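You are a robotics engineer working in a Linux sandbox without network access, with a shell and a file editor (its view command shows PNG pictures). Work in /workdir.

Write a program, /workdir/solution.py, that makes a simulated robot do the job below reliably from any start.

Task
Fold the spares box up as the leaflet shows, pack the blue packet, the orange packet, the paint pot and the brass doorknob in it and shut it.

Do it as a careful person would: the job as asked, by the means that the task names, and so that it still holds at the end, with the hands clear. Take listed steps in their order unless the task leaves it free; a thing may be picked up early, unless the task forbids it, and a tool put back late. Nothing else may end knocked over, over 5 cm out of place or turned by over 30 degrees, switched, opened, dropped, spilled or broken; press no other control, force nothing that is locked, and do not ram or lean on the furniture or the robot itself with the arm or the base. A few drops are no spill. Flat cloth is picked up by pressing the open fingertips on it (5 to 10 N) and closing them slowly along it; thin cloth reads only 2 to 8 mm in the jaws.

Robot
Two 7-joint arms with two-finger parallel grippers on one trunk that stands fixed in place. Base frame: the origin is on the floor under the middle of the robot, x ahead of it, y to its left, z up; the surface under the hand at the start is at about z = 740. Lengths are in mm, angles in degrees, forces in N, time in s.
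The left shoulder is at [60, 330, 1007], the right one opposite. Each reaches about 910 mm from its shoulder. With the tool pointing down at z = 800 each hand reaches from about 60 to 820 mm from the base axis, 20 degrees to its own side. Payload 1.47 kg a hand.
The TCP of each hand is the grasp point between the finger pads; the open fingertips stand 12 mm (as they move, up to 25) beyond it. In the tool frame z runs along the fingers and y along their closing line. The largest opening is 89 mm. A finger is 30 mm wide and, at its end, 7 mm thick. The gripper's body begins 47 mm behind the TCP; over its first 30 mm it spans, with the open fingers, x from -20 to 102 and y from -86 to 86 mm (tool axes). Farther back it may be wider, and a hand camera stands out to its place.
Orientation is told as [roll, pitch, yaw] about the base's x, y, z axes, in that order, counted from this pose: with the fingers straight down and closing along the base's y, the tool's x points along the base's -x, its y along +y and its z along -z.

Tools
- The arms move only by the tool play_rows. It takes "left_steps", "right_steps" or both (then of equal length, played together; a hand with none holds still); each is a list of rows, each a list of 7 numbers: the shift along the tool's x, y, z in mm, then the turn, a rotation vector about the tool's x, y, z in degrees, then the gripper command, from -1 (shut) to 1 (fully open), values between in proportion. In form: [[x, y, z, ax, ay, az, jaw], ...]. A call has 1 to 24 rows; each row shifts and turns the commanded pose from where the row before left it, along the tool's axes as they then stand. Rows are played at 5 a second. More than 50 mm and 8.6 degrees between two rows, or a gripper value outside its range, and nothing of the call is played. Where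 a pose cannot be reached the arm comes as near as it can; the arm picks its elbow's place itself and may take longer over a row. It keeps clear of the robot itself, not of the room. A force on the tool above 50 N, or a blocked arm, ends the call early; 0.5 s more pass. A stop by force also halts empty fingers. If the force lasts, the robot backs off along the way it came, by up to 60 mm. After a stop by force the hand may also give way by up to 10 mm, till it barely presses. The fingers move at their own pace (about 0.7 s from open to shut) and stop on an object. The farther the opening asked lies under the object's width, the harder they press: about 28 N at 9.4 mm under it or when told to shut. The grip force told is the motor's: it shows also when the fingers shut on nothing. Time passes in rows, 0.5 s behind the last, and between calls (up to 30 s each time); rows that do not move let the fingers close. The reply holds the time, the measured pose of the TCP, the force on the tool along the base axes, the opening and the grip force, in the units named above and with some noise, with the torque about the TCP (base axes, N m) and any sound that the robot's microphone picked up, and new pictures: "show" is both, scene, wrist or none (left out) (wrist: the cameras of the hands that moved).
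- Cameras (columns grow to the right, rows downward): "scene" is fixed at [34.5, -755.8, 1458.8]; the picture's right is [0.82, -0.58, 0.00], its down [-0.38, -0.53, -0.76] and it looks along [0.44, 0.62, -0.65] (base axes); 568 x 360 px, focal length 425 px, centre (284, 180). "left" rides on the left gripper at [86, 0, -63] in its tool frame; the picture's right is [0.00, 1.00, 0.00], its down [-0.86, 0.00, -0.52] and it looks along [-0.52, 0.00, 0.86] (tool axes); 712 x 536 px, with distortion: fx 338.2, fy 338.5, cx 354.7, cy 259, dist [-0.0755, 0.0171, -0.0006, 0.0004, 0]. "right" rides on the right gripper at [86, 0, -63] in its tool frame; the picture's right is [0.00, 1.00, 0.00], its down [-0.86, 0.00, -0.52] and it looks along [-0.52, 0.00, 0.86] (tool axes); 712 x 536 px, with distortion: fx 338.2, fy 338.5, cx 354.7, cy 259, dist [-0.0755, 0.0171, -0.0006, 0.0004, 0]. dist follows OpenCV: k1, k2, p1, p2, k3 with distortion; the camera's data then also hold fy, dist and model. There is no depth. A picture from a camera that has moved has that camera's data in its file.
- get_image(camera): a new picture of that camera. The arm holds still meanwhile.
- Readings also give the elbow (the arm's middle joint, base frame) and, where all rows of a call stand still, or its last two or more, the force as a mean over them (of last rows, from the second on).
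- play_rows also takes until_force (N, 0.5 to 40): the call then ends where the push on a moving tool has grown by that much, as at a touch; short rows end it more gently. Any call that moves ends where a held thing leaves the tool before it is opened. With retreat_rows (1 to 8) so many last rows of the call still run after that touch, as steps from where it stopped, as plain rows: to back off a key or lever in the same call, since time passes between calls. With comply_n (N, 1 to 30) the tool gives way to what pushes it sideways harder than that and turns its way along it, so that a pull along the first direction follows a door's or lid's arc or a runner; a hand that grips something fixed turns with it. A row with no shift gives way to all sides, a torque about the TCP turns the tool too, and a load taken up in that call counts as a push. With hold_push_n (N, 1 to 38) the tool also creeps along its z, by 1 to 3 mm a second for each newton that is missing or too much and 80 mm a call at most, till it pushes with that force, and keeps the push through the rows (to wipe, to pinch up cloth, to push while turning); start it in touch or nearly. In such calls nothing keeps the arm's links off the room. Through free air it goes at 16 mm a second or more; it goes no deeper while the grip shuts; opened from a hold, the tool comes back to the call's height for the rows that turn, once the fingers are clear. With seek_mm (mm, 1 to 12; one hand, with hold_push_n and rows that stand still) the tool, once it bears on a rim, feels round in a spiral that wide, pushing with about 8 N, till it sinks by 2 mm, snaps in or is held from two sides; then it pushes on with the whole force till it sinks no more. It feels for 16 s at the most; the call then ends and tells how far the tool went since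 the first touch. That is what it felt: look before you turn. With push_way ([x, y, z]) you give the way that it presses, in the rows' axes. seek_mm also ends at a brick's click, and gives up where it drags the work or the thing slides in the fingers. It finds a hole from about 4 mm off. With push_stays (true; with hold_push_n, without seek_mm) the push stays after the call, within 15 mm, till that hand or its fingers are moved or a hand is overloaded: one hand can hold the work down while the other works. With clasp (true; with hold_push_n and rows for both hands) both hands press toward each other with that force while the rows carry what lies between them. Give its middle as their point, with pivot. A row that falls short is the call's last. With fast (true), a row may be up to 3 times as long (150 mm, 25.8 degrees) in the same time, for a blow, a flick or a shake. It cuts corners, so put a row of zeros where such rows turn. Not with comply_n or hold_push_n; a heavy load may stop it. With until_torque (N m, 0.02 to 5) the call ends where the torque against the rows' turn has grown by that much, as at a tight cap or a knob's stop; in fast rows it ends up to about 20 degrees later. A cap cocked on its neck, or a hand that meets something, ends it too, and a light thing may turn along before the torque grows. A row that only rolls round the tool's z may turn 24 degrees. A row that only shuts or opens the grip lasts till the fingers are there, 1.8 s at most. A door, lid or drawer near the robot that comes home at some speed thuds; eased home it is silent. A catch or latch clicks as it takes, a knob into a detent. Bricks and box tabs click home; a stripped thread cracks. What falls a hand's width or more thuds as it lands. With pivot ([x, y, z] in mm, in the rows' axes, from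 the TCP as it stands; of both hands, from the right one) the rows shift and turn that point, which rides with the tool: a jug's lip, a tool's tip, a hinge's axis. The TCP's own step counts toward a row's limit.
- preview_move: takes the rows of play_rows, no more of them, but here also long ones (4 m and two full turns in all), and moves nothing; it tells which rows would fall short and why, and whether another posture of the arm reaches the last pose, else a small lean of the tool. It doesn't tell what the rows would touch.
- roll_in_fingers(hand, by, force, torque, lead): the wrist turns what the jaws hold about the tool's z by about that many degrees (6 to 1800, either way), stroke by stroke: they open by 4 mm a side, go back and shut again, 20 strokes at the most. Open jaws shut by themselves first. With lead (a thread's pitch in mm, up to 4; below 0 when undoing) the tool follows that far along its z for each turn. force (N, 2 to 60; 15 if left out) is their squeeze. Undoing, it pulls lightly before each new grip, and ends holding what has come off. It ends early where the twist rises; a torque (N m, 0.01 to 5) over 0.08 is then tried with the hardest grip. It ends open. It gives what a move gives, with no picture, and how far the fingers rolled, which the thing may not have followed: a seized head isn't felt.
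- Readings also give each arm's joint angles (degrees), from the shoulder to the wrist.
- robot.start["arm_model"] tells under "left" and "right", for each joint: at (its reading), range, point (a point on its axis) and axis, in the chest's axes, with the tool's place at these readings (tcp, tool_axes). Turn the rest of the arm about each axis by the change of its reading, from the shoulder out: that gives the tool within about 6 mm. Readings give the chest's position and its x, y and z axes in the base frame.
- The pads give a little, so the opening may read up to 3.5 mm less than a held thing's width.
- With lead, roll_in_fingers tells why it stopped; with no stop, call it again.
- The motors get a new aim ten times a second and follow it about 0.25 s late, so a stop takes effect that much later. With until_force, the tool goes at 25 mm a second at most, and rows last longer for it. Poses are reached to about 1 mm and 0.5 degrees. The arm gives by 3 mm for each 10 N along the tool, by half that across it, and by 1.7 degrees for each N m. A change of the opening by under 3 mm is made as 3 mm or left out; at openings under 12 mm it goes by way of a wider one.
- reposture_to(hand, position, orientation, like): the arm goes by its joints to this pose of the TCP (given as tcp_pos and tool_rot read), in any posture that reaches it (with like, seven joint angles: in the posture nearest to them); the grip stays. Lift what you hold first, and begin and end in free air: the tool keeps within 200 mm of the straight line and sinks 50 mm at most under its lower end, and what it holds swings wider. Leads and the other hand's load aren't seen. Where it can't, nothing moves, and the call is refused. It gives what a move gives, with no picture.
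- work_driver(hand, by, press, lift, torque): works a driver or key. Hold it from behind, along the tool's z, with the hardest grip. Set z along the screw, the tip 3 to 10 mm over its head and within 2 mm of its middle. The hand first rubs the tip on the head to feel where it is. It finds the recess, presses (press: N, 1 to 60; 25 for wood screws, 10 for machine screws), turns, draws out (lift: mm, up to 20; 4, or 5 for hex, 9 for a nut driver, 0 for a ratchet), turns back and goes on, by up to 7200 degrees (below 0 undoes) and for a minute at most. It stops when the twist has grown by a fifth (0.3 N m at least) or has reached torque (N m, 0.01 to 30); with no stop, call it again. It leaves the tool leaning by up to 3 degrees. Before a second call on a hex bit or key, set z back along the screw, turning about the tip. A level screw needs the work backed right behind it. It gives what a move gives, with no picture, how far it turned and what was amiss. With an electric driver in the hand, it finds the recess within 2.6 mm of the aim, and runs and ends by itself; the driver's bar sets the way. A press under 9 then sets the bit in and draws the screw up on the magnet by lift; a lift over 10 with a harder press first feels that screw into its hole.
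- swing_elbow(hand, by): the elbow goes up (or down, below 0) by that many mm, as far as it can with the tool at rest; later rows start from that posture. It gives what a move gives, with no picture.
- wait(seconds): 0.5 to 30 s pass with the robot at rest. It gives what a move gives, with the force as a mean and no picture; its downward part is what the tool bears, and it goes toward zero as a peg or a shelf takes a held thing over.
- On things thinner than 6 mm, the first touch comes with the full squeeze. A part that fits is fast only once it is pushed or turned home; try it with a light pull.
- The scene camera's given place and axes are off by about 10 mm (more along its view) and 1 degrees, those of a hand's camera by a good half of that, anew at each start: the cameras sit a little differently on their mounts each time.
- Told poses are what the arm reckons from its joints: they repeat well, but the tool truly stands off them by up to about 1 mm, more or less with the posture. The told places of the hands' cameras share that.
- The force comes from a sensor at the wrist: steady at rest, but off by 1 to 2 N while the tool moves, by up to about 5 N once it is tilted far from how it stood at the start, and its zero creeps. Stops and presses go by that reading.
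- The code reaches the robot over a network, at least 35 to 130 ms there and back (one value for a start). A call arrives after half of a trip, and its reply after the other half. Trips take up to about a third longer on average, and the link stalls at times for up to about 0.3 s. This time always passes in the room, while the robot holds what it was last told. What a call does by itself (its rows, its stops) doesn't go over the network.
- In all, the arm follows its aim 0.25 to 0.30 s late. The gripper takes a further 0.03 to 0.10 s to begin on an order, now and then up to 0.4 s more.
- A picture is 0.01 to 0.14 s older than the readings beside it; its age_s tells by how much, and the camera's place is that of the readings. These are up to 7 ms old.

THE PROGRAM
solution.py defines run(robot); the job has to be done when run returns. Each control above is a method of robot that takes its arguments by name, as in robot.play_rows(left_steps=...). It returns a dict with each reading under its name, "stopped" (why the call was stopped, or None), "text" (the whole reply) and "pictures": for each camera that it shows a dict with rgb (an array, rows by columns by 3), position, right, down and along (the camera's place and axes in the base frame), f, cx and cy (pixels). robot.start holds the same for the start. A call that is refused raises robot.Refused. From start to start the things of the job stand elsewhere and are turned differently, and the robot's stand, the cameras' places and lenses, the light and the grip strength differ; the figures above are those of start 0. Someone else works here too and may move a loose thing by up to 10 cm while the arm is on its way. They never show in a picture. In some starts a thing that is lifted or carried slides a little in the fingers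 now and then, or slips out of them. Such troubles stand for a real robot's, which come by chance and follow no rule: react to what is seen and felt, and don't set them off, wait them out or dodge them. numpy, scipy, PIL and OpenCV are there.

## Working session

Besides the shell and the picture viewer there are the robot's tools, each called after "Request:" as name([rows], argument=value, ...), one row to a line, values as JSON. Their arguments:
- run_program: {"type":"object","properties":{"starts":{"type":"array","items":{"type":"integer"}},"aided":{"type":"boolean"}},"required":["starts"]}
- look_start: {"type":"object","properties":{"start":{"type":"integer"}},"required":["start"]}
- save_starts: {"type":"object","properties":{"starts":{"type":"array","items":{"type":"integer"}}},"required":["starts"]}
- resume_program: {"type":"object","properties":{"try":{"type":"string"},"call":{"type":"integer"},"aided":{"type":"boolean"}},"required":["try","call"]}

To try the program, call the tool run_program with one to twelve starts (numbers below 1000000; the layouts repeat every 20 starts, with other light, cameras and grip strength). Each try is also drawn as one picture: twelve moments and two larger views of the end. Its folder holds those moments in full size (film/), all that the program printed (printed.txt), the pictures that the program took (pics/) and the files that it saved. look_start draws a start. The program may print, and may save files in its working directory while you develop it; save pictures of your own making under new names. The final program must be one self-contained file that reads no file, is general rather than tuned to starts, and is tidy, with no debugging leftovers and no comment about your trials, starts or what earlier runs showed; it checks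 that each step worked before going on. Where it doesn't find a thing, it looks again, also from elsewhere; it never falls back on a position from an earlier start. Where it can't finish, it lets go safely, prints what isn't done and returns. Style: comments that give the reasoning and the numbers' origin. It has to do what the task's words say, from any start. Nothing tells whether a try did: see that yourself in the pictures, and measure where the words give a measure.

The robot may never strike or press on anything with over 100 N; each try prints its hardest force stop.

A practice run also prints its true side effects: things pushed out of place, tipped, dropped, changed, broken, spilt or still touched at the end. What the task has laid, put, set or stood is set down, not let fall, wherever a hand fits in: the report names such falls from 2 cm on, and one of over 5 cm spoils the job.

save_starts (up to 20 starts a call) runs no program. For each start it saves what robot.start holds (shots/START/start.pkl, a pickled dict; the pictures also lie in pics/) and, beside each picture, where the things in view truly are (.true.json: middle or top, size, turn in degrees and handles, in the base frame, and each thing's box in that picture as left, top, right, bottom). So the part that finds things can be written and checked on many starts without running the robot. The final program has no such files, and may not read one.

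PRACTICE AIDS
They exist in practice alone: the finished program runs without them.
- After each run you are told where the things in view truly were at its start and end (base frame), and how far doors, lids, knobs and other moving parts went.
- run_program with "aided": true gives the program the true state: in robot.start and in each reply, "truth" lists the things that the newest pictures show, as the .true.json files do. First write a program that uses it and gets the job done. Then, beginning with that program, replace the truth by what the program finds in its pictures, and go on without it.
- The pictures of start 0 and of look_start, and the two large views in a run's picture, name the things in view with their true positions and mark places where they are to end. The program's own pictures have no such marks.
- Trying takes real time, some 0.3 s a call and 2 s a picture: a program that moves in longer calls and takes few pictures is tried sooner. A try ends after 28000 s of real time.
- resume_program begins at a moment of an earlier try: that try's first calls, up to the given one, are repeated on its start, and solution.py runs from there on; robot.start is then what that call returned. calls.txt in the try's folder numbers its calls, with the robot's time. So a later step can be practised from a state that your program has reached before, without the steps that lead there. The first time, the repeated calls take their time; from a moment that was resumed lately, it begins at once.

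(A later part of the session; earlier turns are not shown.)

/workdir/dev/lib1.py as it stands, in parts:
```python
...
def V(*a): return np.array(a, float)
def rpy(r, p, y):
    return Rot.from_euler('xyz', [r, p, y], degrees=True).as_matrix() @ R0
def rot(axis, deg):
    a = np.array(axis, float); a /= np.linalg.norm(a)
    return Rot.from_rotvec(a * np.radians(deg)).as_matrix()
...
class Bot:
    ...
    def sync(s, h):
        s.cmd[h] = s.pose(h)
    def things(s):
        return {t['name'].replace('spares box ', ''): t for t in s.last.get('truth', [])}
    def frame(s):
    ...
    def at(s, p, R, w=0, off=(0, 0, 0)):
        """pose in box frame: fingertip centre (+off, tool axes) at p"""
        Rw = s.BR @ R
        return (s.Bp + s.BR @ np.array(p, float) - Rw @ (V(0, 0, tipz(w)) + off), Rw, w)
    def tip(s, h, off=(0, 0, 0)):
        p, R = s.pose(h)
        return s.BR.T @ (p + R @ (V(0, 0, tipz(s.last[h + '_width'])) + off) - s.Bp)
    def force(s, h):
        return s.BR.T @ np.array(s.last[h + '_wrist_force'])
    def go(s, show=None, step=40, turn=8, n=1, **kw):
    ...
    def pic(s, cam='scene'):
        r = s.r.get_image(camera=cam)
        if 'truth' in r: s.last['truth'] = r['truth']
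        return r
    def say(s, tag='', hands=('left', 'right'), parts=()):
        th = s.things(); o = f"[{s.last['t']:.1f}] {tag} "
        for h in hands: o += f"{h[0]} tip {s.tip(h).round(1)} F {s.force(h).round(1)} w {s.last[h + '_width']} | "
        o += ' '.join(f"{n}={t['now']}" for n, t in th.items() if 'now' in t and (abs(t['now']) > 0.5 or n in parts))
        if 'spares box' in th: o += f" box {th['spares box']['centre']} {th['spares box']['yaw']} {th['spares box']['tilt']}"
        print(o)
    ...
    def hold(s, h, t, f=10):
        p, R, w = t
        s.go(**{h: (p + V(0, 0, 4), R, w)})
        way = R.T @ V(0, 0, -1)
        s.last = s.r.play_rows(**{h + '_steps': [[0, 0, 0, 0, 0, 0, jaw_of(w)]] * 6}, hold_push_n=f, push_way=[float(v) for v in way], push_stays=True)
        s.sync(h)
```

Request:
run_program(starts=[4], aided=true)

```text
start 4: the program ran to its end; ended at 78 s after 38 calls; force stops 0; side effects: spares box is still touched; picture: runs/006_start4/film.png
truly, at the start (base frame, mm): spares box middle [361.0, 74.0, 741.0], turned 3.0 degrees; blue packet middle [402.0, -390.0, 751.0], turned 38.0 degrees; spares box inside top [361.0, 76.0, 743.0], turned 3.0 degrees; orange packet middle [581.0, -309.0, 752.0], turned 142.0 degrees; paint pot middle [476.0, -292.0, 758.0], turned -107.0 degrees; brass doorknob middle [450.0, -218.0, 755.0], turned 112.0 degrees; spares box right front ear middle [477.0, -38.0, 741.0], turned to -0.0 degrees (shut 90.0, open 0.0); spares box right side middle [472.0, 79.0, 741.0], turned to 0.0 degrees (shut 90.0, open 0.0); spares box front wall middle [366.0, -42.0, 741.0], turned to -0.0 degrees (shut 90.0, open 0.0); spares box wall top middle [368.0, -69.0, 741.0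], turned to -0.0 degrees (shut 90.0, open 0.0); spares box inner wall middle [369.0, -96.0, 741.0], turned to 0.0 degrees (shut 90.0, open 0.0); spares box right back ear middle [466.0, 194.0, 741.0], turned to 0.0 degrees (shut 90.0, open 0.0); spares box left front ear middle [256.0, -48.0, 741.0], turned to -0.0 degrees (shut 90.0, open 0.0); spares box back wall middle [356.0, 190.0, 741.0], turned to -0.0 degrees (shut 90.0, open 0.0); spares box left side middle [251.0, 69.0, 741.0], turned to 0.0 degrees (shut 90.0, open 0.0); spares box left back ear middle [246.0, 184.0, 741.0], turned to 0.0 degrees (shut 90.0, open 0.0)
truly, at the end (base frame, mm): spares box middle [362.0, 72.0, 741.0], turned 2.0 degrees; blue packet middle [402.0, -390.0, 751.0], turned 38.0 degrees; spares box inside top [362.0, 74.0, 743.0], turned 2.0 degrees; orange packet middle [581.0, -309.0, 752.0], turned 142.0 degrees; paint pot middle [476.0, -292.0, 758.0], turned -107.0 degrees; brass doorknob middle [450.0, -218.0, 755.0], turned 112.0 degrees; spares box right side middle [473.0, 77.0, 742.0], turned to 0.3 degrees (shut 90.0, open 0.0); spares box left side middle [251.0, 68.0, 742.0], turned to 0.0 degrees (shut 90.0, open 0.0); spares box right back ear middle [468.0, 192.0, 742.0], turned to 0.0 degrees (shut 90.0, open 0.0); spares box front wall middle [366.0, -43.0, 742.0], turned to 0.0 degrees (shut 90.0, open 0.0); spares box back wall middle [358.0, 188.0, 741.0], turned to 0.0 degrees (shut 90.0, open 0.0); spares box right front ear middle [477.0, -41.0, 742.0], turned to -0.0 degrees (shut 90.0, open 0.0); spares box left back ear middle [247.0, 183.0, 742.0], turned to 0.0 degrees (shut 90.0, open 0.0); spares box left front ear middle [256.0, -49.0, 742.0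], turned to -0.0 degrees (shut 90.0, open 0.0); spares box wall top middle [367.0, -71.0, 742.0], turned to -0.0 degrees (shut 90.0, open 0.0); spares box inner wall middle [368.0, -98.0, 742.0], turned to -0.0 degrees (shut 90.0, open 0.0)
truly, parts that move: spares box right front ear turns from 90 (shut) to 0 (open) degrees: -0 at the start, -0 to -0 on the way, -0 at the end; spares box right side turns from 90 (shut) to 0 (open) degrees: 0 at the start, 0 to 5.8 on the way, 0.3 at the end; spares box front wall turns from 90 (shut) to 0 (open) degrees: -0 at the start, -0 to -0 on the way, 0 at the end; spares box wall top turns from 90 (shut) to 0 (open) degrees: -0 at the start, -0 to -0 on the way, -0 at the end; spares box inner wall turns from 90 (shut) to 0 (open) degrees: 0 at the start, 0 to 0 on the way, -0 at the end; spares box right back ear turns from 90 (shut) to 0 (open) degrees: 0 at the start, 0 to 0 on the way, 0 at the end; spares box left front ear turns from 90 (shut) to 0 (open) degrees: -0 at the start, -0 to -0 on the way, -0 at the end; spares box back wall turns from 90 (shut) to 0 (open) degrees: -0 at the start, -0 to -0 on the way, 0 at the end
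frame [361.1  74.1 740. ] 2.58
[9.6] held l tip [-35.5  -0.4   8.9] F [-2.2  3.7 18.9] w 40.8 | r tip [157.5  -0.   30.6] F [ 0.5 -0.2 -0.2] w 0.0 |  box [361.0, 74.0, 741.0] 3.0 0
  !! ["stopped in row 7 (right hand): the force on the tool changed by as much as was asked; the commanded pose now lies on the row's line, as far along as the tool got"]
table -0.33238573892879225
  !! ["stopped in row 11 (right hand): the force on the tool changed by as much as was asked; the commanded pose now lies on the row's line, as far along as the tool got"]
edge [133.9   0.2   0.3] [ 1.4 -0.1 -0.2] [-2.1  3.8 19.2]
pre [ 1.34e+02  3.00e-01 -1.00e-01] [4.6 1.6 0.3] [-2.2  3.6 19.3]
(2.5, 2) [133.8   0.2   0.8] [ 5.7  1.4 -0.6] [-2.2  3.6 19.2]
    1.0
(3, 4) [133.7  -0.3   2.3] [ 6.   1.2 -1.4] [-2.4  3.3 18.7]
    2.9
(3.5, 7) [133.5  -0.6   4.7] [ 6.2  0.8 -1.9] [-2.6  3.  19. ]
    5.8
(4.5, 10) [1.288e+02 1.000e-01 8.800e+00] [ 0.1 -0.3 -0.3] [-2.3  2.9 18.6]
    0.3
(7, 13) [1.268e+02 1.000e-01 1.150e+01] [ 0.2 -0.2 -0.2] [-3.1  3.1 18.9]
    0.3
(12, 15) [122.3   0.2  13.8] [ 0.3 -0.4 -0.1] [-3.   3.  18.9]
    0.3
(115, 15) [114.9   0.4  14.1] [ 0.4 -0.1 -0.3] [-3.   2.8 18.8]
   pushed 0.3 rest 0.3
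(105, 25) [ 1.051e+02 -1.000e-01  2.470e+01] [-0.2  0.2  0.3] [-2.9  2.8 18.9]
   pushed 0.3 rest 0.3
(95, 30) [95.4  0.7 30. ] [ 0.4 -0.1 -0.5] [-2.8  2.5 18.8]
   pushed 0.3 rest 0.3
(88, 30) [88.3  0.1 30.7] [ 0.1  0.2 -0.5] [-1.4  1.5 17.4]
   pushed 0.3 rest 0.3
(75, 30) [74.6 -0.4 30.2] [ 0.6 -0.3  0. ] [-2.3  1.6 20.9]
   pushed 0.3 rest 0.3
(60, 30) [60.4 -0.3 30.8] [ 0.3 -0.2 -0.4] [-2.3  1.5 20.5]
   pushed 0.3 rest 0.3
(45, 25) [44.3 -0.2 24.8] [ 0.2 -0.3 -0.1] [-2.5  1.9 20.9]
   pushed 0.3 rest 0.3
(45, 15) [44.8 -0.1 14.5] [ 0.6 -0.2  0. ] [-2.2  1.8 20.6]
   pushed 0.3 rest 0.3
(45, 9) [45.2  0.   9.3] [ 0.1 -0.1  0.1] [-2.2  1.4 20.7]
   pushed 0.3 rest 0.3
[66.7]  l tip [-35.2  -1.6   9. ] F [-1.9  1.4 20.2] w 40.4 | r tip [85.2 -0.4 30. ] F [ 0.3 -0.   0. ] w 0.0 |  box [362.0, 72.0, 741.0] 2.0 0
```

```bash
cd /workdir; cat dev/lib1.py > solution.py; cat >> solution.py <<'EOF'
def run(robot):
    b = Bot(robot); b.frame()
    RL = rot(Y, -25) @ rpy(0, 0, 0)     # left hand leans to -x
    off = (0, -44.5, 0); y = 0
    A = lambda x, z, al=3: b.at((x, y, z), rot(Y, al) @ rpy(0, 0, 90), 89, off)
    b.go(left=b.at((-40, 60, 200), rpy(0, 0, 0), 40), right=b.at((160, -150, 200), rpy(0,0,90), 89))
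    b.go(left=b.at((-60, 0, 30), RL, 40), right=A(143, 30))
    b.hold('left', b.at((-60, 0, 4), RL, 40, (15, 0, 0)), 25)
    b.go(right=A(141, 4))
    b.go(right=A(141, -5), step=1, until_force=2); b.sync('right')
    zt = b.tip('right', off)[2]; print('table', zt)
    zt -= 0.2
    def rep(t): print(t, b.tip('right', off).round(1), b.force('right').round(1), b.force('left').round(1), b.things()['right side']['now'])
    b.go(right=A(128, zt), step=1, until_force=5); rep('edge')
    b.sync('right'); x = b.tip('right', off)[0]
    b.go(right=A(x - 4, zt)); rep('pre')
    for dx, dz, al in ((4.5, 4, 5), (5, 8, 10), (6, 12, 16), (7, 16, 22), (9, 20, 30)):
        b.go(right=A(x - dx, zt + dz, al), step=1.5, turn=2, show='wrist'); rep((dx, dz))
        if b.things()['right side']['now'] < 2 and dz > 5: return
    for xx, zz in ((115, 20), (105, 25), (95, 30), (85, 33), (70, 33)):
        b.go(right=A(xx, zz, 35), step=6, show='wrist'); rep((xx, zz)); a = b.things()['right side']['now']
        b.go(right=A(xx + 25, zz - 8, 35), step=10, show='wrist'); rep('back')
    b.pic(); b.say()
EOF
```

```text
(no output)
```

Request:
run_program(starts=[4], aided=true)

```text
start 4: the program ran to its end; ended at 23 s after 11 calls; force stops 0; side effects: spares box is still touched; picture: runs/007_start4/film.png
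truly, at the start (base frame, mm): spares box middle [361.0, 74.0, 741.0], turned 3.0 degrees; blue packet middle [402.0, -390.0, 751.0], turned 38.0 degrees; spares box inside top [361.0, 76.0, 743.0], turned 3.0 degrees; orange packet middle [581.0, -309.0, 752.0], turned 142.0 degrees; paint pot middle [476.0, -292.0, 758.0], turned -107.0 degrees; brass doorknob middle [450.0, -218.0, 755.0], turned 112.0 degrees; spares box right front ear middle [477.0, -38.0, 741.0], turned to -0.0 degrees (shut 90.0, open 0.0); spares box right side middle [472.0, 79.0, 741.0], turned to 0.0 degrees (shut 90.0, open 0.0); spares box front wall middle [366.0, -42.0, 741.0], turned to -0.0 degrees (shut 90.0, open 0.0); spares box wall top middle [368.0, -69.0, 741.0], turned to -0.0 degrees (shut 90.0, open 0.0); spares box inner wall middle [369.0, -96.0, 741.0], turned to 0.0 degrees (shut 90.0, open 0.0); spares box right back ear middle [466.0, 194.0, 741.0], turned to 0.0 degrees (shut 90.0, open 0.0); spares box left front ear middle [256.0, -48.0, 741.0], turned to -0.0 degrees (shut 90.0, open 0.0); spares box back wall middle [356.0, 190.0, 741.0], turned to -0.0 degrees (shut 90.0, open 0.0); spares box left side middle [251.0, 69.0, 741.0], turned to 0.0 degrees (shut 90.0, open 0.0); spares box left back ear middle [246.0, 184.0, 741.0], turned to 0.0 degrees (shut 90.0, open 0.0)
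truly, at the end (base frame, mm): spares box middle [361.0, 74.0, 741.0], turned 2.0 degrees; blue packet middle [402.0, -390.0, 751.0], turned 38.0 degrees; spares box inside top [361.0, 76.0, 743.0], turned 2.0 degrees; orange packet middle [581.0, -309.0, 752.0], turned 142.0 degrees; paint pot middle [476.0, -292.0, 758.0], turned -107.0 degrees; brass doorknob middle [450.0, -218.0, 755.0], turned 112.0 degrees; spares box right side middle [472.0, 79.0, 741.0], turned to -0.0 degrees (shut 90.0, open 0.0); spares box left side middle [251.0, 70.0, 742.0], turned to 0.0 degrees (shut 90.0, open 0.0); spares box right back ear middle [467.0, 194.0, 742.0], turned to 0.0 degrees (shut 90.0, open 0.0); spares box right front ear middle [476.0, -38.0, 742.0], turned to 0.0 degrees (shut 90.0, open 0.0); spares box front wall middle [366.0, -41.0, 742.0], turned to 0.0 degrees (shut 90.0, open 0.0); spares box left back ear middle [246.0, 185.0, 742.0], turned to 0.0 degrees (shut 90.0, open 0.0); spares box back wall middle [356.0, 190.0, 741.0], turned to 0.0 degrees (shut 90.0, open 0.0); spares box wall top middle [367.0, -69.0, 742.0], turned to -0.0 degrees (shut 90.0, open 0.0); spares box inner wall middle [368.0, -96.0, 742.0], turned to -0.0 degrees (shut 90.0, open 0.0); spares box right lid wing middle [452.0, 308.0, 742.0], turned to -0.0 degrees (shut 90.0, open 0.0)
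truly, parts that move: spares box right front ear turns from 90 (shut) to 0 (open) degrees: -0 at the start, -0 to -0 on the way, 0 at the end; spares box right side turns from 90 (shut) to 0 (open) degrees: 0 at the start, 0 to 8 on the way, -0 at the end; spares box front wall turns from 90 (shut) to 0 (open) degrees: -0 at the start, -0 to -0 on the way, 0 at the end; spares box wall top turns from 90 (shut) to 0 (open) degrees: -0 at the start, -0 to -0 on the way, -0 at the end; spares box inner wall turns from 90 (shut) to 0 (open) degrees: 0 at the start, 0 to 0 on the way, -0 at the end; spares box right back ear turns from 90 (shut) to 0 (open) degrees: 0 at the start, 0 to 0 on the way, 0 at the end; spares box left front ear turns from 90 (shut) to 0 (open) degrees: -0 at the start, -0 to -0 on the way, 0 at the end; spares box back wall turns from 90 (shut) to 0 (open) degrees: -0 at the start, -0 to -0 on the way, 0 at the end
frame [361.1  74.1 740. ] 2.58
  !! ["stopped in row 6 (right hand): the force on the tool changed by as much as was asked; the commanded pose now lies on the row's line, as far along as the tool got"]
table 0.0006692479702223862
  !! ["stopped in row 12 (right hand): the force on the tool changed by as much as was asked; the commanded pose now lies on the row's line, as far along as the tool got"]
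edge [133.6  -0.    0. ] [ 1.4  0.  -0.1] [-3.   2.1 25.8] -0.0
pre [ 1.335e+02 -1.000e-01  4.000e-01] [ 7.2  1.2 -0.8] [-3.3  2.1 25.9] 0.4
(4.5, 4) [133.2  -0.3   4.9] [ 7.1  0.8 -1.5] [-2.9  2.  25.3] 5.6
(5, 8) [132.5  -0.7   7.4] [ 5.9 -0.7 -2.2] [-3.4  1.7 25.6] 8.0
(6, 12) [127.1   0.3  11.3] [-0.  -0.5 -1.2] [-3.2  2.3 25.7] -0.0
```

```bash
cd /workdir; cat dev/lib1.py > solution.py; cat >> solution.py <<'EOF'
def run(robot):
    b = Bot(robot); b.frame()
    RL = rot(Y, -25) @ rpy(0, 0, 0)     # left hand leans to -x
    R = rpy(0, 0, 180); off = (-15, 0, 0); y = 0
    A = lambda x, z, y=0: b.at((x, y, z), R, 0, off)
    b.go(left=b.at((-40, 60, 200), rpy(0, 0, 0), 40), right=b.at((160, -150, 200), rpy(0,0,90), 0))
    b.go(left=b.at((-60, 0, 30), RL, 40), right=A(143, 30))
    b.hold('left', b.at((-60, 0, 4), RL, 40, (15, 0, 0)), 30)
    def rep(t): print(t, b.tip('right', off).round(1), b.force('right').round(1), b.force('left').round(1), b.things()['right side']['now'])
    b.go(right=[A(80, 30), A(80, -0.5)]); rep('on card')
    for x in (83, 86, 89, 92): b.go(right=A(x, -0.5), step=1); rep('slide')
    b.go(right=[A(92, 20), A(141, 20), A(141, 4)])
    b.go(right=A(141, -5), step=1, until_force=2); b.sync('right')
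    zt = b.tip('right', off)[2]; print('table', zt)
    zt -= 0.3
    for pre in (6, 9):
        b.go(right=A(139, zt)); b.go(right=A(128, zt), step=1, until_force=5); rep('edge')
        b.sync('right'); x = b.tip('right', off)[0]
        b.go(right=A(x - pre, zt)); rep('pre')
        for dx, dz in ((0.3, 3), (0.6, 6), (1, 9), (2, 12), (3, 15)):
            b.go(right=A(x - pre - dx, zt + dz), step=1.5, show='wrist'); rep((dx, dz))
            if b.things()['right side']['now'] < 2 and dz > 5: break
        else: break
        b.go(right=[A(141, 12), A(141, zt)])
    else: return
    for xx, zz in ((115, 17), (105, 25), (95, 30), (88, 30), (75, 30), (60, 30), (45, 25), (45, 15), (45, 9)):
        b.go(right=A(xx, zz), step=6, show='wrist'); rep((xx, zz)); a = b.things()['right side']['now']
        if xx > 100: continue
        b.go(right=[A(xx + 5, zz + 5), A(135, 35)], step=15, show='wrist'); print('   pushed', a, 'rest', b.things()['right side']['now'])
        if zz < 26 and xx < 50: b.go(right=A(70, 30), step=15)
    b.pic(); 
    b.r.wait(seconds=5); b.pic(); b.say()
EOF
```

```text
(no output)
```

Request:
run_program(starts=[4], aided=true)

```text
start 4: the program ran to its end; ended at 38 s after 25 calls; force stops 1, the hardest at 50 N; side effects: spares box is still touched; picture: runs/008_start4/film.png
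truly, at the start (base frame, mm): spares box middle [361.0, 74.0, 741.0], turned 3.0 degrees; blue packet middle [402.0, -390.0, 751.0], turned 38.0 degrees; spares box inside top [361.0, 76.0, 743.0], turned 3.0 degrees; orange packet middle [581.0, -309.0, 752.0], turned 142.0 degrees; paint pot middle [476.0, -292.0, 758.0], turned -107.0 degrees; brass doorknob middle [450.0, -218.0, 755.0], turned 112.0 degrees; spares box right front ear middle [477.0, -38.0, 741.0], turned to -0.0 degrees (shut 90.0, open 0.0); spares box right side middle [472.0, 79.0, 741.0], turned to 0.0 degrees (shut 90.0, open 0.0); spares box front wall middle [366.0, -42.0, 741.0], turned to -0.0 degrees (shut 90.0, open 0.0); spares box wall top middle [368.0, -69.0, 741.0], turned to -0.0 degrees (shut 90.0, open 0.0); spares box inner wall middle [369.0, -96.0, 741.0], turned to 0.0 degrees (shut 90.0, open 0.0); spares box right back ear middle [466.0, 194.0, 741.0], turned to 0.0 degrees (shut 90.0, open 0.0); spares box left front ear middle [256.0, -48.0, 741.0], turned to -0.0 degrees (shut 90.0, open 0.0); spares box back wall middle [356.0, 190.0, 741.0], turned to -0.0 degrees (shut 90.0, open 0.0); spares box left side middle [251.0, 69.0, 741.0], turned to 0.0 degrees (shut 90.0, open 0.0); spares box left back ear middle [246.0, 184.0, 741.0], turned to 0.0 degrees (shut 90.0, open 0.0)
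truly, at the end (base frame, mm): spares box middle [359.0, 70.0, 741.0], turned 2.0 degrees; blue packet middle [402.0, -390.0, 751.0], turned 38.0 degrees; spares box inside top [359.0, 72.0, 743.0], turned 2.0 degrees; orange packet middle [581.0, -309.0, 752.0], turned 142.0 degrees; paint pot middle [476.0, -292.0, 758.0], turned -107.0 degrees; brass doorknob middle [450.0, -218.0, 755.0], turned 112.0 degrees; spares box right side middle [470.0, 74.0, 741.0], turned to -0.0 degrees (shut 90.0, open 0.0); spares box left side middle [249.0, 66.0, 742.0], turned to 0.0 degrees (shut 90.0, open 0.0); spares box right back ear middle [465.0, 189.0, 742.0], turned to 0.0 degrees (shut 90.0, open 0.0); spares box front wall middle [363.0, -46.0, 742.0], turned to 0.0 degrees (shut 90.0, open 0.0); spares box back wall middle [355.0, 186.0, 741.0], turned to 0.0 degrees (shut 90.0, open 0.0); spares box left back ear middle [245.0, 181.0, 742.0], turned to 0.1 degrees (shut 90.0, open 0.0); spares box right front ear middle [474.0, -43.0, 742.0], turned to 0.0 degrees (shut 90.0, open 0.0); spares box wall top middle [364.0, -73.0, 742.0], turned to -0.0 degrees (shut 90.0, open 0.0); spares box inner wall middle [365.0, -100.0, 742.0], turned to -0.0 degrees (shut 90.0, open 0.0); spares box right lid wing middle [452.0, 303.0, 742.0], turned to 0.0 degrees (shut 90.0, open 0.0)
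truly, parts that move: spares box right front ear turns from 90 (shut) to 0 (open) degrees: -0 at the start, -0 to -0 on the way, 0 at the end; spares box right side turns from 90 (shut) to 0 (open) degrees: 0 at the start, 0 to 9.7 on the way, -0 at the end; spares box front wall turns from 90 (shut) to 0 (open) degrees: -0 at the start, -0 to -0 on the way, 0 at the end; spares box wall top turns from 90 (shut) to 0 (open) degrees: -0 at the start, -0 to -0 on the way, -0 at the end; spares box inner wall turns from 90 (shut) to 0 (open) degrees: 0 at the start, 0 to 0 on the way, -0 at the end; spares box right back ear turns from 90 (shut) to 0 (open) degrees: 0 at the start, 0 to 0 on the way, 0 at the end; spares box left front ear turns from 90 (shut) to 0 (open) degrees: -0 at the start, -0 to -0 on the way, 0 at the end; spares box back wall turns from 90 (shut) to 0 (open) degrees: -0 at the start, -0 to -0 on the way, 0 at the end
frame [361.1  74.1 740. ] 2.58
on card [80.5  0.1  2.8] [ 0.1 -1.7  5.8] [-4.3  7.9 31.5] 0.0
slide [81.4  0.7  2.6] [-2.9 -1.9  6.8] [-4.4  7.8 31.5] -0.0
slide [84.1  1.3  2.5] [-3.2 -1.3  6.2] [-4.3  7.4 30.9] -0.0
slide [87.   1.7  2.4] [-3.3 -1.2  6.4] [-4.1  7.3 31.1] -0.0
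slide [89.6  2.   2.5] [-3.4 -0.6  6.4] [-4.2  7.2 31.4] -0.0
  !! ["stopped in row 7 (right hand): the force on the tool changed by as much as was asked; the commanded pose now lies on the row's line, as far along as the tool got"]
table -0.18478269016986812
  !! ["stopped in row 9 (right hand): the force on the tool changed by as much as was asked; the commanded pose now lies on the row's line, as far along as the tool got"]
edge [134.7  -0.4  -0.2] [ 2.1  0.4 -0.5] [-4.   6.6 30.9] 0.0
pre [134.6  -0.4   0.2] [10.4  2.  -0.6] [-3.9  6.6 31.1] 0.7
(0.3, 3) [134.2  -1.    2.8] [11.1  1.2 -1.2] [-4.5  6.4 31.4] 3.5
(0.6, 6) [134.   -1.1   5. ] [ 9.9  0.6 -2. ] [-4.4  6.1 31. ] 6.3
(1, 9) [133.6  -1.4   7.9] [ 9.8  0.8 -2.5] [-4.5  6.  31. ] 9.7
(2, 12) [126.9   0.5  11.3] [ 0.5 -0.4  0.2] [-4.6  6.2 31.1] -0.0
  !! ["stopped in row 9 (right hand): the force on the tool changed by as much as was asked; the commanded pose now lies on the row's line, as far along as the tool got"]
edge [ 1.344e+02  8.000e-01 -1.000e-01] [ 2.   0.3 -0.1] [-4.2  5.5 30.1] 0.0
  !! ['stops so far: 1, the hardest at 50 N', 'stopped in row 1 (left hand): the force on the tool passed its limit at 50 N (the readings are from after the stop); the commanded pose is now the measured one']
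pre [133.4  -0.9   0.4] [ 0.5 -0.3 -0.3] [-1.   0.4  5.2] 0.0
  !! ['stops so far: 1, the hardest at 50 N']
(0.3, 3) [125.5   0.8   2.7] [0.2 0.3 0. ] [-1.4 -0.6  5.1] -0.0
  !! ['stops so far: 1, the hardest at 50 N']
(0.6, 6) [125.5   0.6   4.9] [0.3 0.2 0. ] [-1.5 -0.6  5.3] -0.0
  !! ['stops so far: 1, the hardest at 50 N']
```

```bash
cd /workdir; cat dev/lib1.py > solution.py; cat >> solution.py <<'EOF'
def run(robot):
    b = Bot(robot); b.frame()
    RL = rot(Y, -25) @ rpy(0, 0, 0)     # left hand leans to -x
    W = 60
    offA = (-15, -W / 2 - 3, 0); offB = (-15, W / 2 + 3, 0)
    def A(x, z, psi=0, rho=0, al=0, w=W):
        R = rot(Z, psi) @ rot(X, rho) @ rot(Y, al) @ rpy(0, 0, 180)
        pts = np.array([R @ V(*o) for o in (offA, offB)])
        return b.at((x - pts[:, 0].min(), 0, z - pts[:, 2].min()), R, w)
    b.go(left=b.at((-40, 60, 200), rpy(0, 0, 0), 40), right=b.at((160, -150, 200), rpy(0,0,90), W))
    b.go(left=b.at((-60, 0, 30), RL, 40), right=A(143, 30, 3))
    b.hold('left', b.at((-60, 0, 4), RL, 40, (15, 0, 0)), 18)
    def rep(t): print(t, b.tip('right', offA).round(1), b.tip('right', offB).round(1), b.force('right').round(1), b.force('left').round(1), b.things()['right side']['now'])
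    b.go(right=A(141, 4, 3))
    b.go(right=A(141, -5, 3), step=1, until_force=2); b.sync('right')
    zt = b.tip('right')[2]; print('table', zt)
    zt -= 0.2
    b.go(right=A(139, zt, 3)); b.go(right=A(128, zt, 3), step=1, until_force=5); rep('edge')
    b.sync('right'); x = b.tip('right', offA)[0] - 3.5
    b.go(right=A(x, zt, 3)); rep('pre')
    b.go(right=A(x, zt, 3, 4.5), turn=1.5, show='wrist'); rep('roll')
    b.go(right=[A(x, zt, 0, 4.5), A(x, zt, -3, 4.5)], turn=1.5, show='wrist'); rep('yaw')
    b.go(right=[A(x, zt, -3, 0), A(x - 0.5, zt + 4, -3, 0)], turn=2, step=2, show='wrist'); rep('unroll')
    for dx, dz, al in ((1.5, 8, 5), (3, 12, 10), (6, 16, 15), (10, 19, 15)):
        b.go(right=A(x - dx, zt + dz, 0, 0, al), step=1.5, turn=2, show='wrist'); rep((dx, dz))
        if b.things()['right side']['now'] < 2: return
    for xx, zz in ((110, 22), (100, 27), (88, 30), (75, 30), (60, 30), (45, 25), (45, 15), (45, 9)):
        b.go(right=A(xx, zz, 0, 0, 10), step=6, show='wrist'); rep((xx, zz)); a = b.things()['right side']['now']
        if xx > 105: continue
        b.go(right=[A(xx + 8, zz + (5 if xx < 90 else -3), 0, 0, 10), A(135, 25 if xx < 80 else 15, 0, 0, 10)], step=15, show='wrist'); print('   pushed', a, 'rest', b.things()['right side']['now'])
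        if zz < 26 and xx < 50: b.go(right=A(70, 30, 0, 0, 10), step=15)
    b.pic(); 
    b.r.wait(seconds=5); b.pic(); b.say()
EOF
```

```text
(no output)
```

Request:
run_program(starts=[4], aided=true)

```text
start 4: the program ran to its end; ended at 71 s after 37 calls; force stops 0; side effects: spares box is still touched; picture: runs/009_start4/film.png
truly, at the start (base frame, mm): spares box middle [361.0, 74.0, 741.0], turned 3.0 degrees; blue packet middle [402.0, -390.0, 751.0], turned 38.0 degrees; spares box inside top [361.0, 76.0, 743.0], turned 3.0 degrees; orange packet middle [581.0, -309.0, 752.0], turned 142.0 degrees; paint pot middle [476.0, -292.0, 758.0], turned -107.0 degrees; brass doorknob middle [450.0, -218.0, 755.0], turned 112.0 degrees; spares box right front ear middle [477.0, -38.0, 741.0], turned to -0.0 degrees (shut 90.0, open 0.0); spares box right side middle [472.0, 79.0, 741.0], turned to 0.0 degrees (shut 90.0, open 0.0); spares box front wall middle [366.0, -42.0, 741.0], turned to -0.0 degrees (shut 90.0, open 0.0); spares box wall top middle [368.0, -69.0, 741.0], turned to -0.0 degrees (shut 90.0, open 0.0); spares box inner wall middle [369.0, -96.0, 741.0], turned to 0.0 degrees (shut 90.0, open 0.0); spares box right back ear middle [466.0, 194.0, 741.0], turned to 0.0 degrees (shut 90.0, open 0.0); spares box left front ear middle [256.0, -48.0, 741.0], turned to -0.0 degrees (shut 90.0, open 0.0); spares box back wall middle [356.0, 190.0, 741.0], turned to -0.0 degrees (shut 90.0, open 0.0); spares box left side middle [251.0, 69.0, 741.0], turned to 0.0 degrees (shut 90.0, open 0.0); spares box left back ear middle [246.0, 184.0, 741.0], turned to 0.0 degrees (shut 90.0, open 0.0)
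truly, at the end (base frame, mm): spares box middle [347.0, 71.0, 741.0], turned 2.0 degrees; blue packet middle [402.0, -390.0, 751.0], turned 38.0 degrees; spares box inside top [347.0, 73.0, 743.0], turned 2.0 degrees; orange packet middle [581.0, -309.0, 752.0], turned 142.0 degrees; paint pot middle [476.0, -292.0, 758.0], turned -107.0 degrees; brass doorknob middle [450.0, -218.0, 755.0], turned 112.0 degrees; spares box right side middle [457.0, 75.0, 747.0], turned to 13.4 degrees (shut 90.0, open 0.0); spares box left side middle [236.0, 67.0, 742.0], turned to 1.2 degrees (shut 90.0, open 0.0); spares box right back ear middle [452.0, 190.0, 747.0], turned to 0.0 degrees (shut 90.0, open 0.0); spares box front wall middle [351.0, -45.0, 742.0], turned to 0.4 degrees (shut 90.0, open 0.0); spares box back wall middle [343.0, 187.0, 742.0], turned to 0.1 degrees (shut 90.0, open 0.0); spares box right front ear middle [461.0, -42.0, 747.0], turned to -0.0 degrees (shut 90.0, open 0.0); spares box left back ear middle [232.0, 182.0, 742.0], turned to 0.0 degrees (shut 90.0, open 0.0); spares box wall top middle [352.0, -72.0, 742.0], turned to -0.0 degrees (shut 90.0, open 0.0); spares box inner wall middle [353.0, -99.0, 742.0], turned to -0.0 degrees (shut 90.0, open 0.0); spares box right lid wing middle [439.0, 304.0, 742.0], turned to 0.0 degrees (shut 90.0, open 0.0)
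truly, parts that move: spares box right front ear turns from 90 (shut) to 0 (open) degrees: -0 at the start, -0 to -0 on the way, -0 at the end; spares box right side turns from 90 (shut) to 0 (open) degrees: 0 at the start, 0 to 40.3 on the way, 13.4 at the end; spares box front wall turns from 90 (shut) to 0 (open) degrees: -0 at the start, -0 to 0.4 on the way, 0.4 at the end; spares box wall top turns from 90 (shut) to 0 (open) degrees: -0 at the start, -0 to -0 on the way, -0 at the end; spares box inner wall turns from 90 (shut) to 0 (open) degrees: 0 at the start, 0 to 0 on the way, -0 at the end; spares box right back ear turns from 90 (shut) to 0 (open) degrees: 0 at the start, 0 to 0 on the way, 0 at the end; spares box left front ear turns from 90 (shut) to 0 (open) degrees: -0 at the start, -0 to 0.1 on the way, 0.1 at the end; spares box back wall turns from 90 (shut) to 0 (open) degrees: -0 at the start, -0 to 0.7 on the way, 0.1 at the end
frame [361.1  74.1 740. ] 2.58
  !! ["stopped in row 6 (right hand): the force on the tool changed by as much as was asked; the commanded pose now lies on the row's line, as far along as the tool got"]
table 0.18762453889803507
  !! ["stopped in row 10 (right hand): the force on the tool changed by as much as was asked; the commanded pose now lies on the row's line, as far along as the tool got"]
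edge [134.   31.9   0.2] [ 1.369e+02 -3.410e+01  1.000e-01] [ 1.2 -0.6 -0.2] [-1.4  2.6 16.1] 0.2
pre [133.8  31.9   0.3] [137.  -34.1   0.2] [4.3 0.7 0.1] [-1.1  3.1 16.4] 0.4
roll [133.2  31.6   5.2] [136.7 -34.1   0.4] [ 5.1 -0.  -1.4] [-2.2  4.3 21.8] 5.0
yaw [136.6  32.6   5. ] [133.6 -33.2   0.2] [ 3.4 -1.4  1. ] [-2.4  2.2 16.6] 2.4
unroll [136.   32.3   2.6] [133.4 -33.6   2.6] [ 4.2 -0.7 -1.9] [-3.4  2.9 21. ] 5.5
(1.5, 8) [132.3  31.5   6.6] [132.3 -34.5   6.7] [ 6.5  0.  -2.7] [-3.4  2.9 17.7] 9.6
(3, 12) [132.2  31.3  10.4] [132.1 -34.7  10.8] [ 7.3 -1.4 -3.3] [-3.8  2.  18.2] 10.0
(6, 16) [131.3  30.6  15.1] [131.  -35.4  15.4] [ 9.2 -0.4 -2.7] [-3.5  2.5 17.8] 12.0
(10, 19) [128.5  29.7  18.6] [128.2 -36.3  18.9] [10.8 -1.6 -3.1] [-6.7  3.1 21. ] 14.1
  !! ['stopped in row 3 (left hand): the held thing left the tool; the commanded pose is now the measured one']
(110, 22) [114.2  31.4  19.4] [114.2 -34.6  19.6] [ 2.9  0.7 -2.9] [-6.6  1.9 19.1] 24.6
(100, 27) [107.4  31.5  30.9] [107.2 -34.5  31.1] [11.4 -1.1  1.4] [-6.6  1.  18.6] 40.3
   pushed 40.3 rest 16.1
(88, 30) [86.6 33.3 31.2] [ 86.7 -32.7  31. ] [ 0.1 -0.5 -0.8] [-5.9  1.3 17.9] 16.1
   pushed 16.1 rest 16.1
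(75, 30) [74.1 33.3 31. ] [ 74.2 -32.7  30.8] [-0.1 -0.6 -0.7] [-5.3  0.8 17.3] 16.1
   pushed 16.1 rest 16.1
(60, 30) [59.6 33.7 31.4] [ 59.8 -32.3  31.3] [ 0.1 -0.1 -0.8] [-5.   0.  15.8] 16.1
   pushed 16.1 rest 16.1
(45, 25) [45.2 32.6 26.5] [ 45.3 -33.4  26.4] [-0.  -0.3 -0.8] [-4.9  0.2 16.5] 16.1
   pushed 16.1 rest 16.1
(45, 15) [44.6 32.9 16.8] [ 44.7 -33.1  16.7] [ 0.4 -0.5 -0.5] [-5.2  1.1 20.1] 16.1
   pushed 16.1 rest 16.1
(45, 9) [44.7 33.3  9.7] [ 44.8 -32.7   9.6] [ 0.4 -0.1 -0.9] [-4.8  1.2 19.2] 16.1
   pushed 16.1 rest 13.4
[65.1]  l tip [-46.6  -3.4   8.7] F [-3.2  1.4 18.7] w 40.0 | r tip [84.4  0.4 28.4] F [ 0.3 -0.4 -0.4] w 60.1 | right side=13.4 left side=1.2 box [347.0, 71.0, 741.0] 2.0 0
```

```bash
cd /workdir; cat > dev/ortho.py <<'EOF'
import numpy as np, cv2, pickle, json
def project(pic, P):
    d = P - pic['position']
    z = d @ pic['along']; zz = np.where(z > 1, z, 1)
    x = d @ pic['right'] / zz; y = d @ pic['down'] / zz
    ok = z > 1
    if 'dist' in pic:
        k1, k2, p1, p2, k3 = pic['dist']; r2 = x*x + y*y
        ok &= r2 < 2.4
        g = 1 + r2*(k1 + r2*(k2 + r2*k3))
        x, y = x*g + 2*p1*x*y + p2*(r2 + 2*x*x), y*g + p1*(r2 + 2*y*y) + 2*p2*x*y
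    u = pic['f']*x + pic['cx']; v = pic.get('fy', pic['f'])*y + pic['cy']
    return np.where(ok, u, -9), np.where(ok, v, -9)
def load(path):
    p = json.load(open(path + '.json'))
    for k in ('position', 'right', 'down', 'along', 'dist'):
        if k in p: p[k] = np.array(p[k], float)
    p['rgb'] = cv2.imread(path + '.png')[:, :, ::-1].copy()
    return p
if __name__ == '__main__':
    xs = np.arange(950, 50, -3.); ys = np.arange(750, -700, -3.)
    P = np.stack([*np.meshgrid(xs, ys, indexing='ij'), np.full((len(xs), len(ys)), 741.)], -1)
    out = []
    for s in range(20):
        d = pickle.load(open(f'shots/{s}/start.pkl', 'rb'))
        p = d['pictures']['scene']; u, v = project(p, P)
        im = cv2.remap(p['rgb'], u.astype('f4'), v.astype('f4'), cv2.INTER_LINEAR)
        for x in range(100, 950, 100): cv2.line(im, (0, int((950-x)/3)), (8, int((950-x)/3)), (255,255,0), 1); cv2.putText(im, str(x), (9, int((950-x)/3)+3), 0, .3, (255,255,0))
        for y in (330, -330): cv2.circle(im, (int((750-y)/3), int((950-60)/3)), 20, (255,0,0), 1)
        cv2.putText(im, str(s), (440, 20), 0, .7, (255,0,0), 2)
        out.append(im)
    cv2.imwrite('a.png', np.vstack([np.hstack(out[r*4:r*4+4]) for r in range(5)])[:, :, ::-1])
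EOF
python3 dev/ortho.py
```

```text
(no output)
```

View /workdir/a.png

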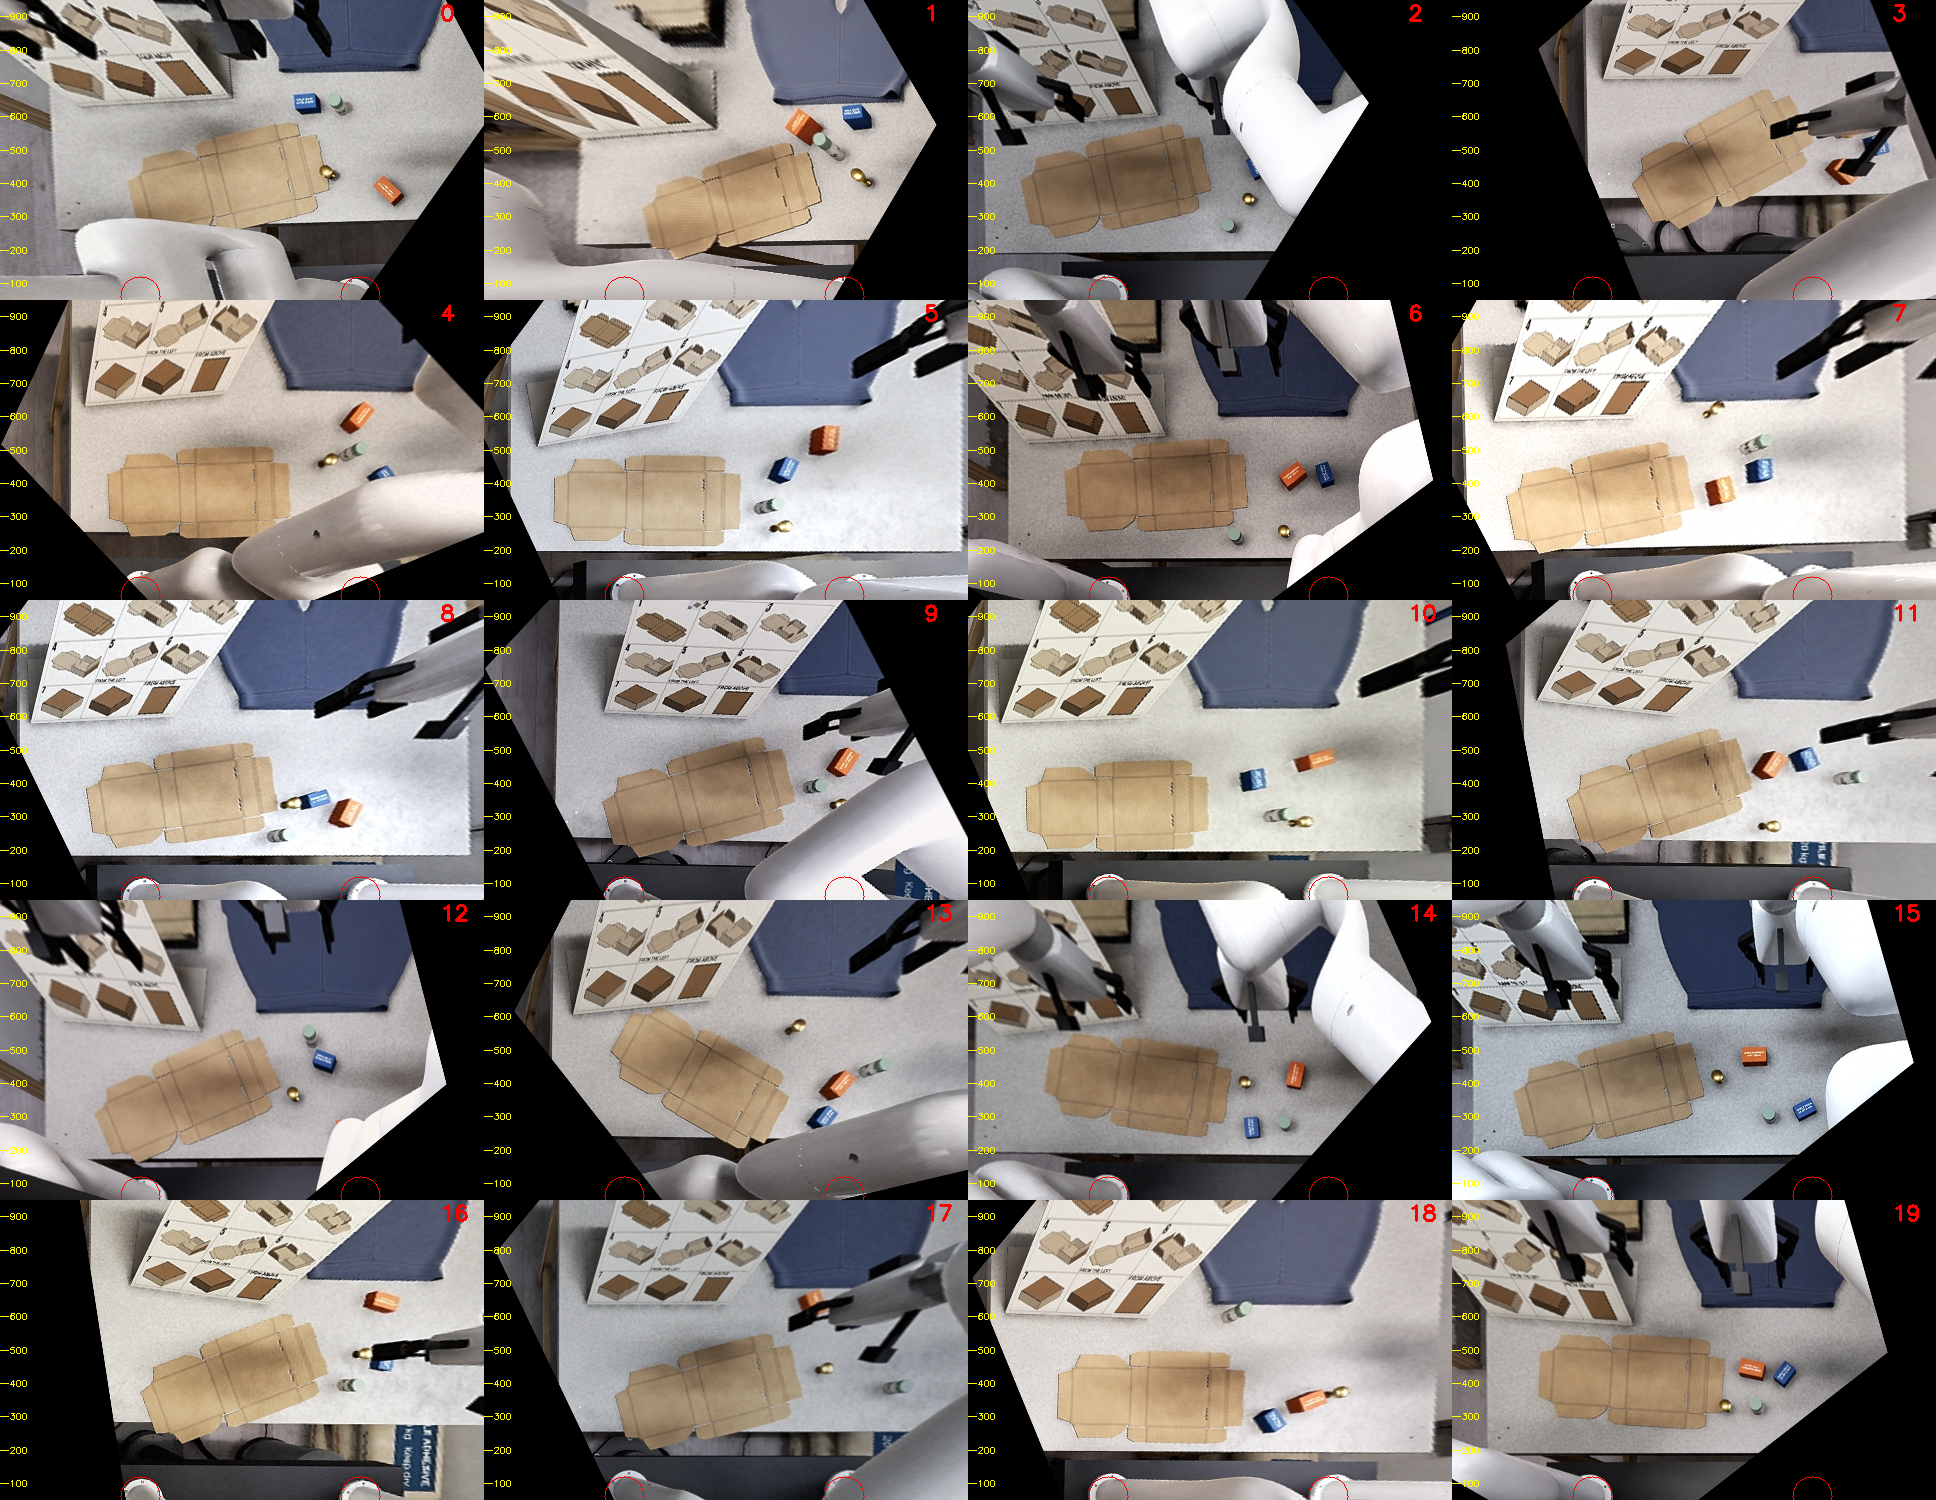

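```bash
cd /workdir; cat > dev/prim1.py <<'EOF'
class Flap:
    """frame of one flap: origin on the hinge at table level, u outward, v along the hinge, cam=+1: camera on +v"""
    def __init__(s, b, h, name, org, udeg, L, cam):
        s.b, s.h, s.name, s.L, s.cam = b, h, name, L, cam
        s.F = rot(Z, udeg); s.org = V(*org, 0); s.dz = 0; s.du = 0
        s.Rh = rpy(0, 0, 270 if cam > 0 else 90)
        s.out = 1 if cam > 0 else -1      # sign of tool y of the outer finger
    def pose(s, p, R, w, off=(0, 0, 0)):
        return s.b.at(s.org + s.F @ (V(*p) + V(s.du, 0, s.dz)), s.F @ R @ s.Rh, w, off)
    def pad(s, u, z, al, w, psi=0, rho=0):
        R = rot(Z, -s.cam * psi) @ rot(X, -s.cam * rho) @ rot(Y, al)
        c = np.array([R @ V(0, k * 15, 0) for k in (-1, 1)])
        return s.pose((u - c[:, 0].min(), 0, z - c[:, 2].min()), R, w, (0, s.out * w / 2, 0))
    def tip(s):
        w = s.b.last[s.h + '_width']
        return s.F.T @ (s.b.tip(s.h, (0, s.out * w / 2, 0)) - s.org)
    def rep(s, t):
        th = s.b.things()
        print(' ', t, s.tip().round(1), (s.F.T @ s.b.force(s.h)).round(1), (s.F.T @ s.b.force('left' if s.h == 'right' else 'right')).round(1), s.b.last[s.h + '_width'], th.get(s.name, {}).get('now'))
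    def go(s, t, **kw): return s.b.go(**{s.h: t}, **kw)
    def grip(s, th, w, r=22, rho=0):
        R = rot(Y, 90 - th)
        return s.pose(V(0, 0, 1.5) + R @ V(0, 0, r), R @ rot(X, -s.cam * rho), w)
    def lift(s, W=60, dbg=None, top=60):
        L = s.L
        s.go(s.pad(L + 7, 5, 4.5, W, 5))
        s.go(s.pad(L + 7, -2, 4.5, W, 5), step=1, until_force=2); s.b.sync(s.h)
        zt = s.tip()[2] - 0.2; s.rep('table')
        s.go(s.pad(L + 5, zt, 4.5, W, 5)); s.go(s.pad(L - 7, zt, 4.5, W, 5), step=1, until_force=4); s.b.sync(s.h); s.rep('edge')
        e = s.tip()[0] - 15 * np.sin(np.radians(5)) + 0.6
        s.dz = zt - 0.4; s.du = e - L; print('  du', s.du, 'dz', s.dz)
        u = L - 4.2
        s.go(s.pad(u, 0.4, 4.5, W, 5)); s.rep('pre')
        s.go(s.pad(u, 0.4, 4.5, W, 5, 14), turn=4, show=dbg); s.rep('roll')
        s.go([s.pad(u, 0.4, 4.5, W, 0, 14), s.pad(u, 0.4, 4.5, W, -4, 14)], turn=3, show=dbg); s.rep('yaw')
        path = []
        for th in np.arange(12, top + 1, 6):
            al = min(30, th * 0.9 - 3); a = np.radians(th); c = np.radians(al)
            ov = 6 + max(0, th - 20) * 0.25; pre = np.interp(th, [12, 30, 60], [4, 3, 1])
            E = V(L * np.cos(a) + 1.5 * np.sin(a), 1.5 + L * np.sin(a) - 1.5 * np.cos(a))
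            P = E - ov * V(np.sin(c), np.cos(c)) - pre * V(np.cos(c), -np.sin(c))
            k = max(0, 1 - (th - 6) / 18)
            t = s.pad(P[0], P[1], al, W, -4 * k, 14 * k); path.append(t)
            if dbg and th % 12 == 0: s.go(path, show=dbg); path = []; s.rep(th)
        if path: s.go(path)
        s.rep('up')
        path = []
        for w in (45, 30, 15):
            R = rot(Y, 90 - top)
            path.append(s.pose(V(0, 0, 1.5) + R @ V(1.5, 0, 26), R, w, (0, s.out * w / 2, 0)))
        s.go(path + [s.grip(top, 0)], n=2); s.go(s.grip(top, 0), n=3, show=dbg); s.rep('grip')
    def turn(s, a, b, **kw):
        n = int(np.ceil(abs(b - a) / 6))
        s.go([s.grip(t, 0) for t in np.linspace(a, b, n + 1)[1:]], **kw)
EOF
cat dev/lib1.py dev/prim1.py > solution.py; cat >> solution.py <<'EOF'
def run(robot):
    b = Bot(robot); b.frame()
    RL = rot(X, -28) @ rpy(0, 0, 270)
    f = Flap(b, 'right', 'right side', (86.5, 10), 0, 48, -1)
    b.go(left=b.at((0, 60, 220), rpy(0, 0, 135), 30), right=b.at((160, -150, 200), rpy(0,0,90), 60))
    b.go(left=b.at((-15, 30, 30), RL, 30), right=f.pad(55, 30, 4.5, 60, 5))
    b.hold('left', b.at((-15, 30, 4), RL, 30, (15, 0, 0)), 18)
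    f.lift(dbg='wrist')
    b.go(left=b.at((-15, 160, 150), RL, 30)); f.rep('holder off')
    a = 60
    for t in (90, 105, 120, 135):
        f.turn(a, t, show='wrist'); f.rep(f'turn {t}'); print('    M', b.last['right_moment'], b.things()['spares box'])
        a = t - 25
        f.turn(t, a, show='wrist'); f.rep('back'); print('    M', b.last['right_moment'])
        f.go(f.grip(a, 30), n=4, show='wrist'); f.rep('open')
        if t < 135: f.go(f.grip(a, 0), n=4)
    robot.wait(seconds=5); b.pic('right'); f.rep('later'); b.pic()
EOF
```

```text
(no output)
```

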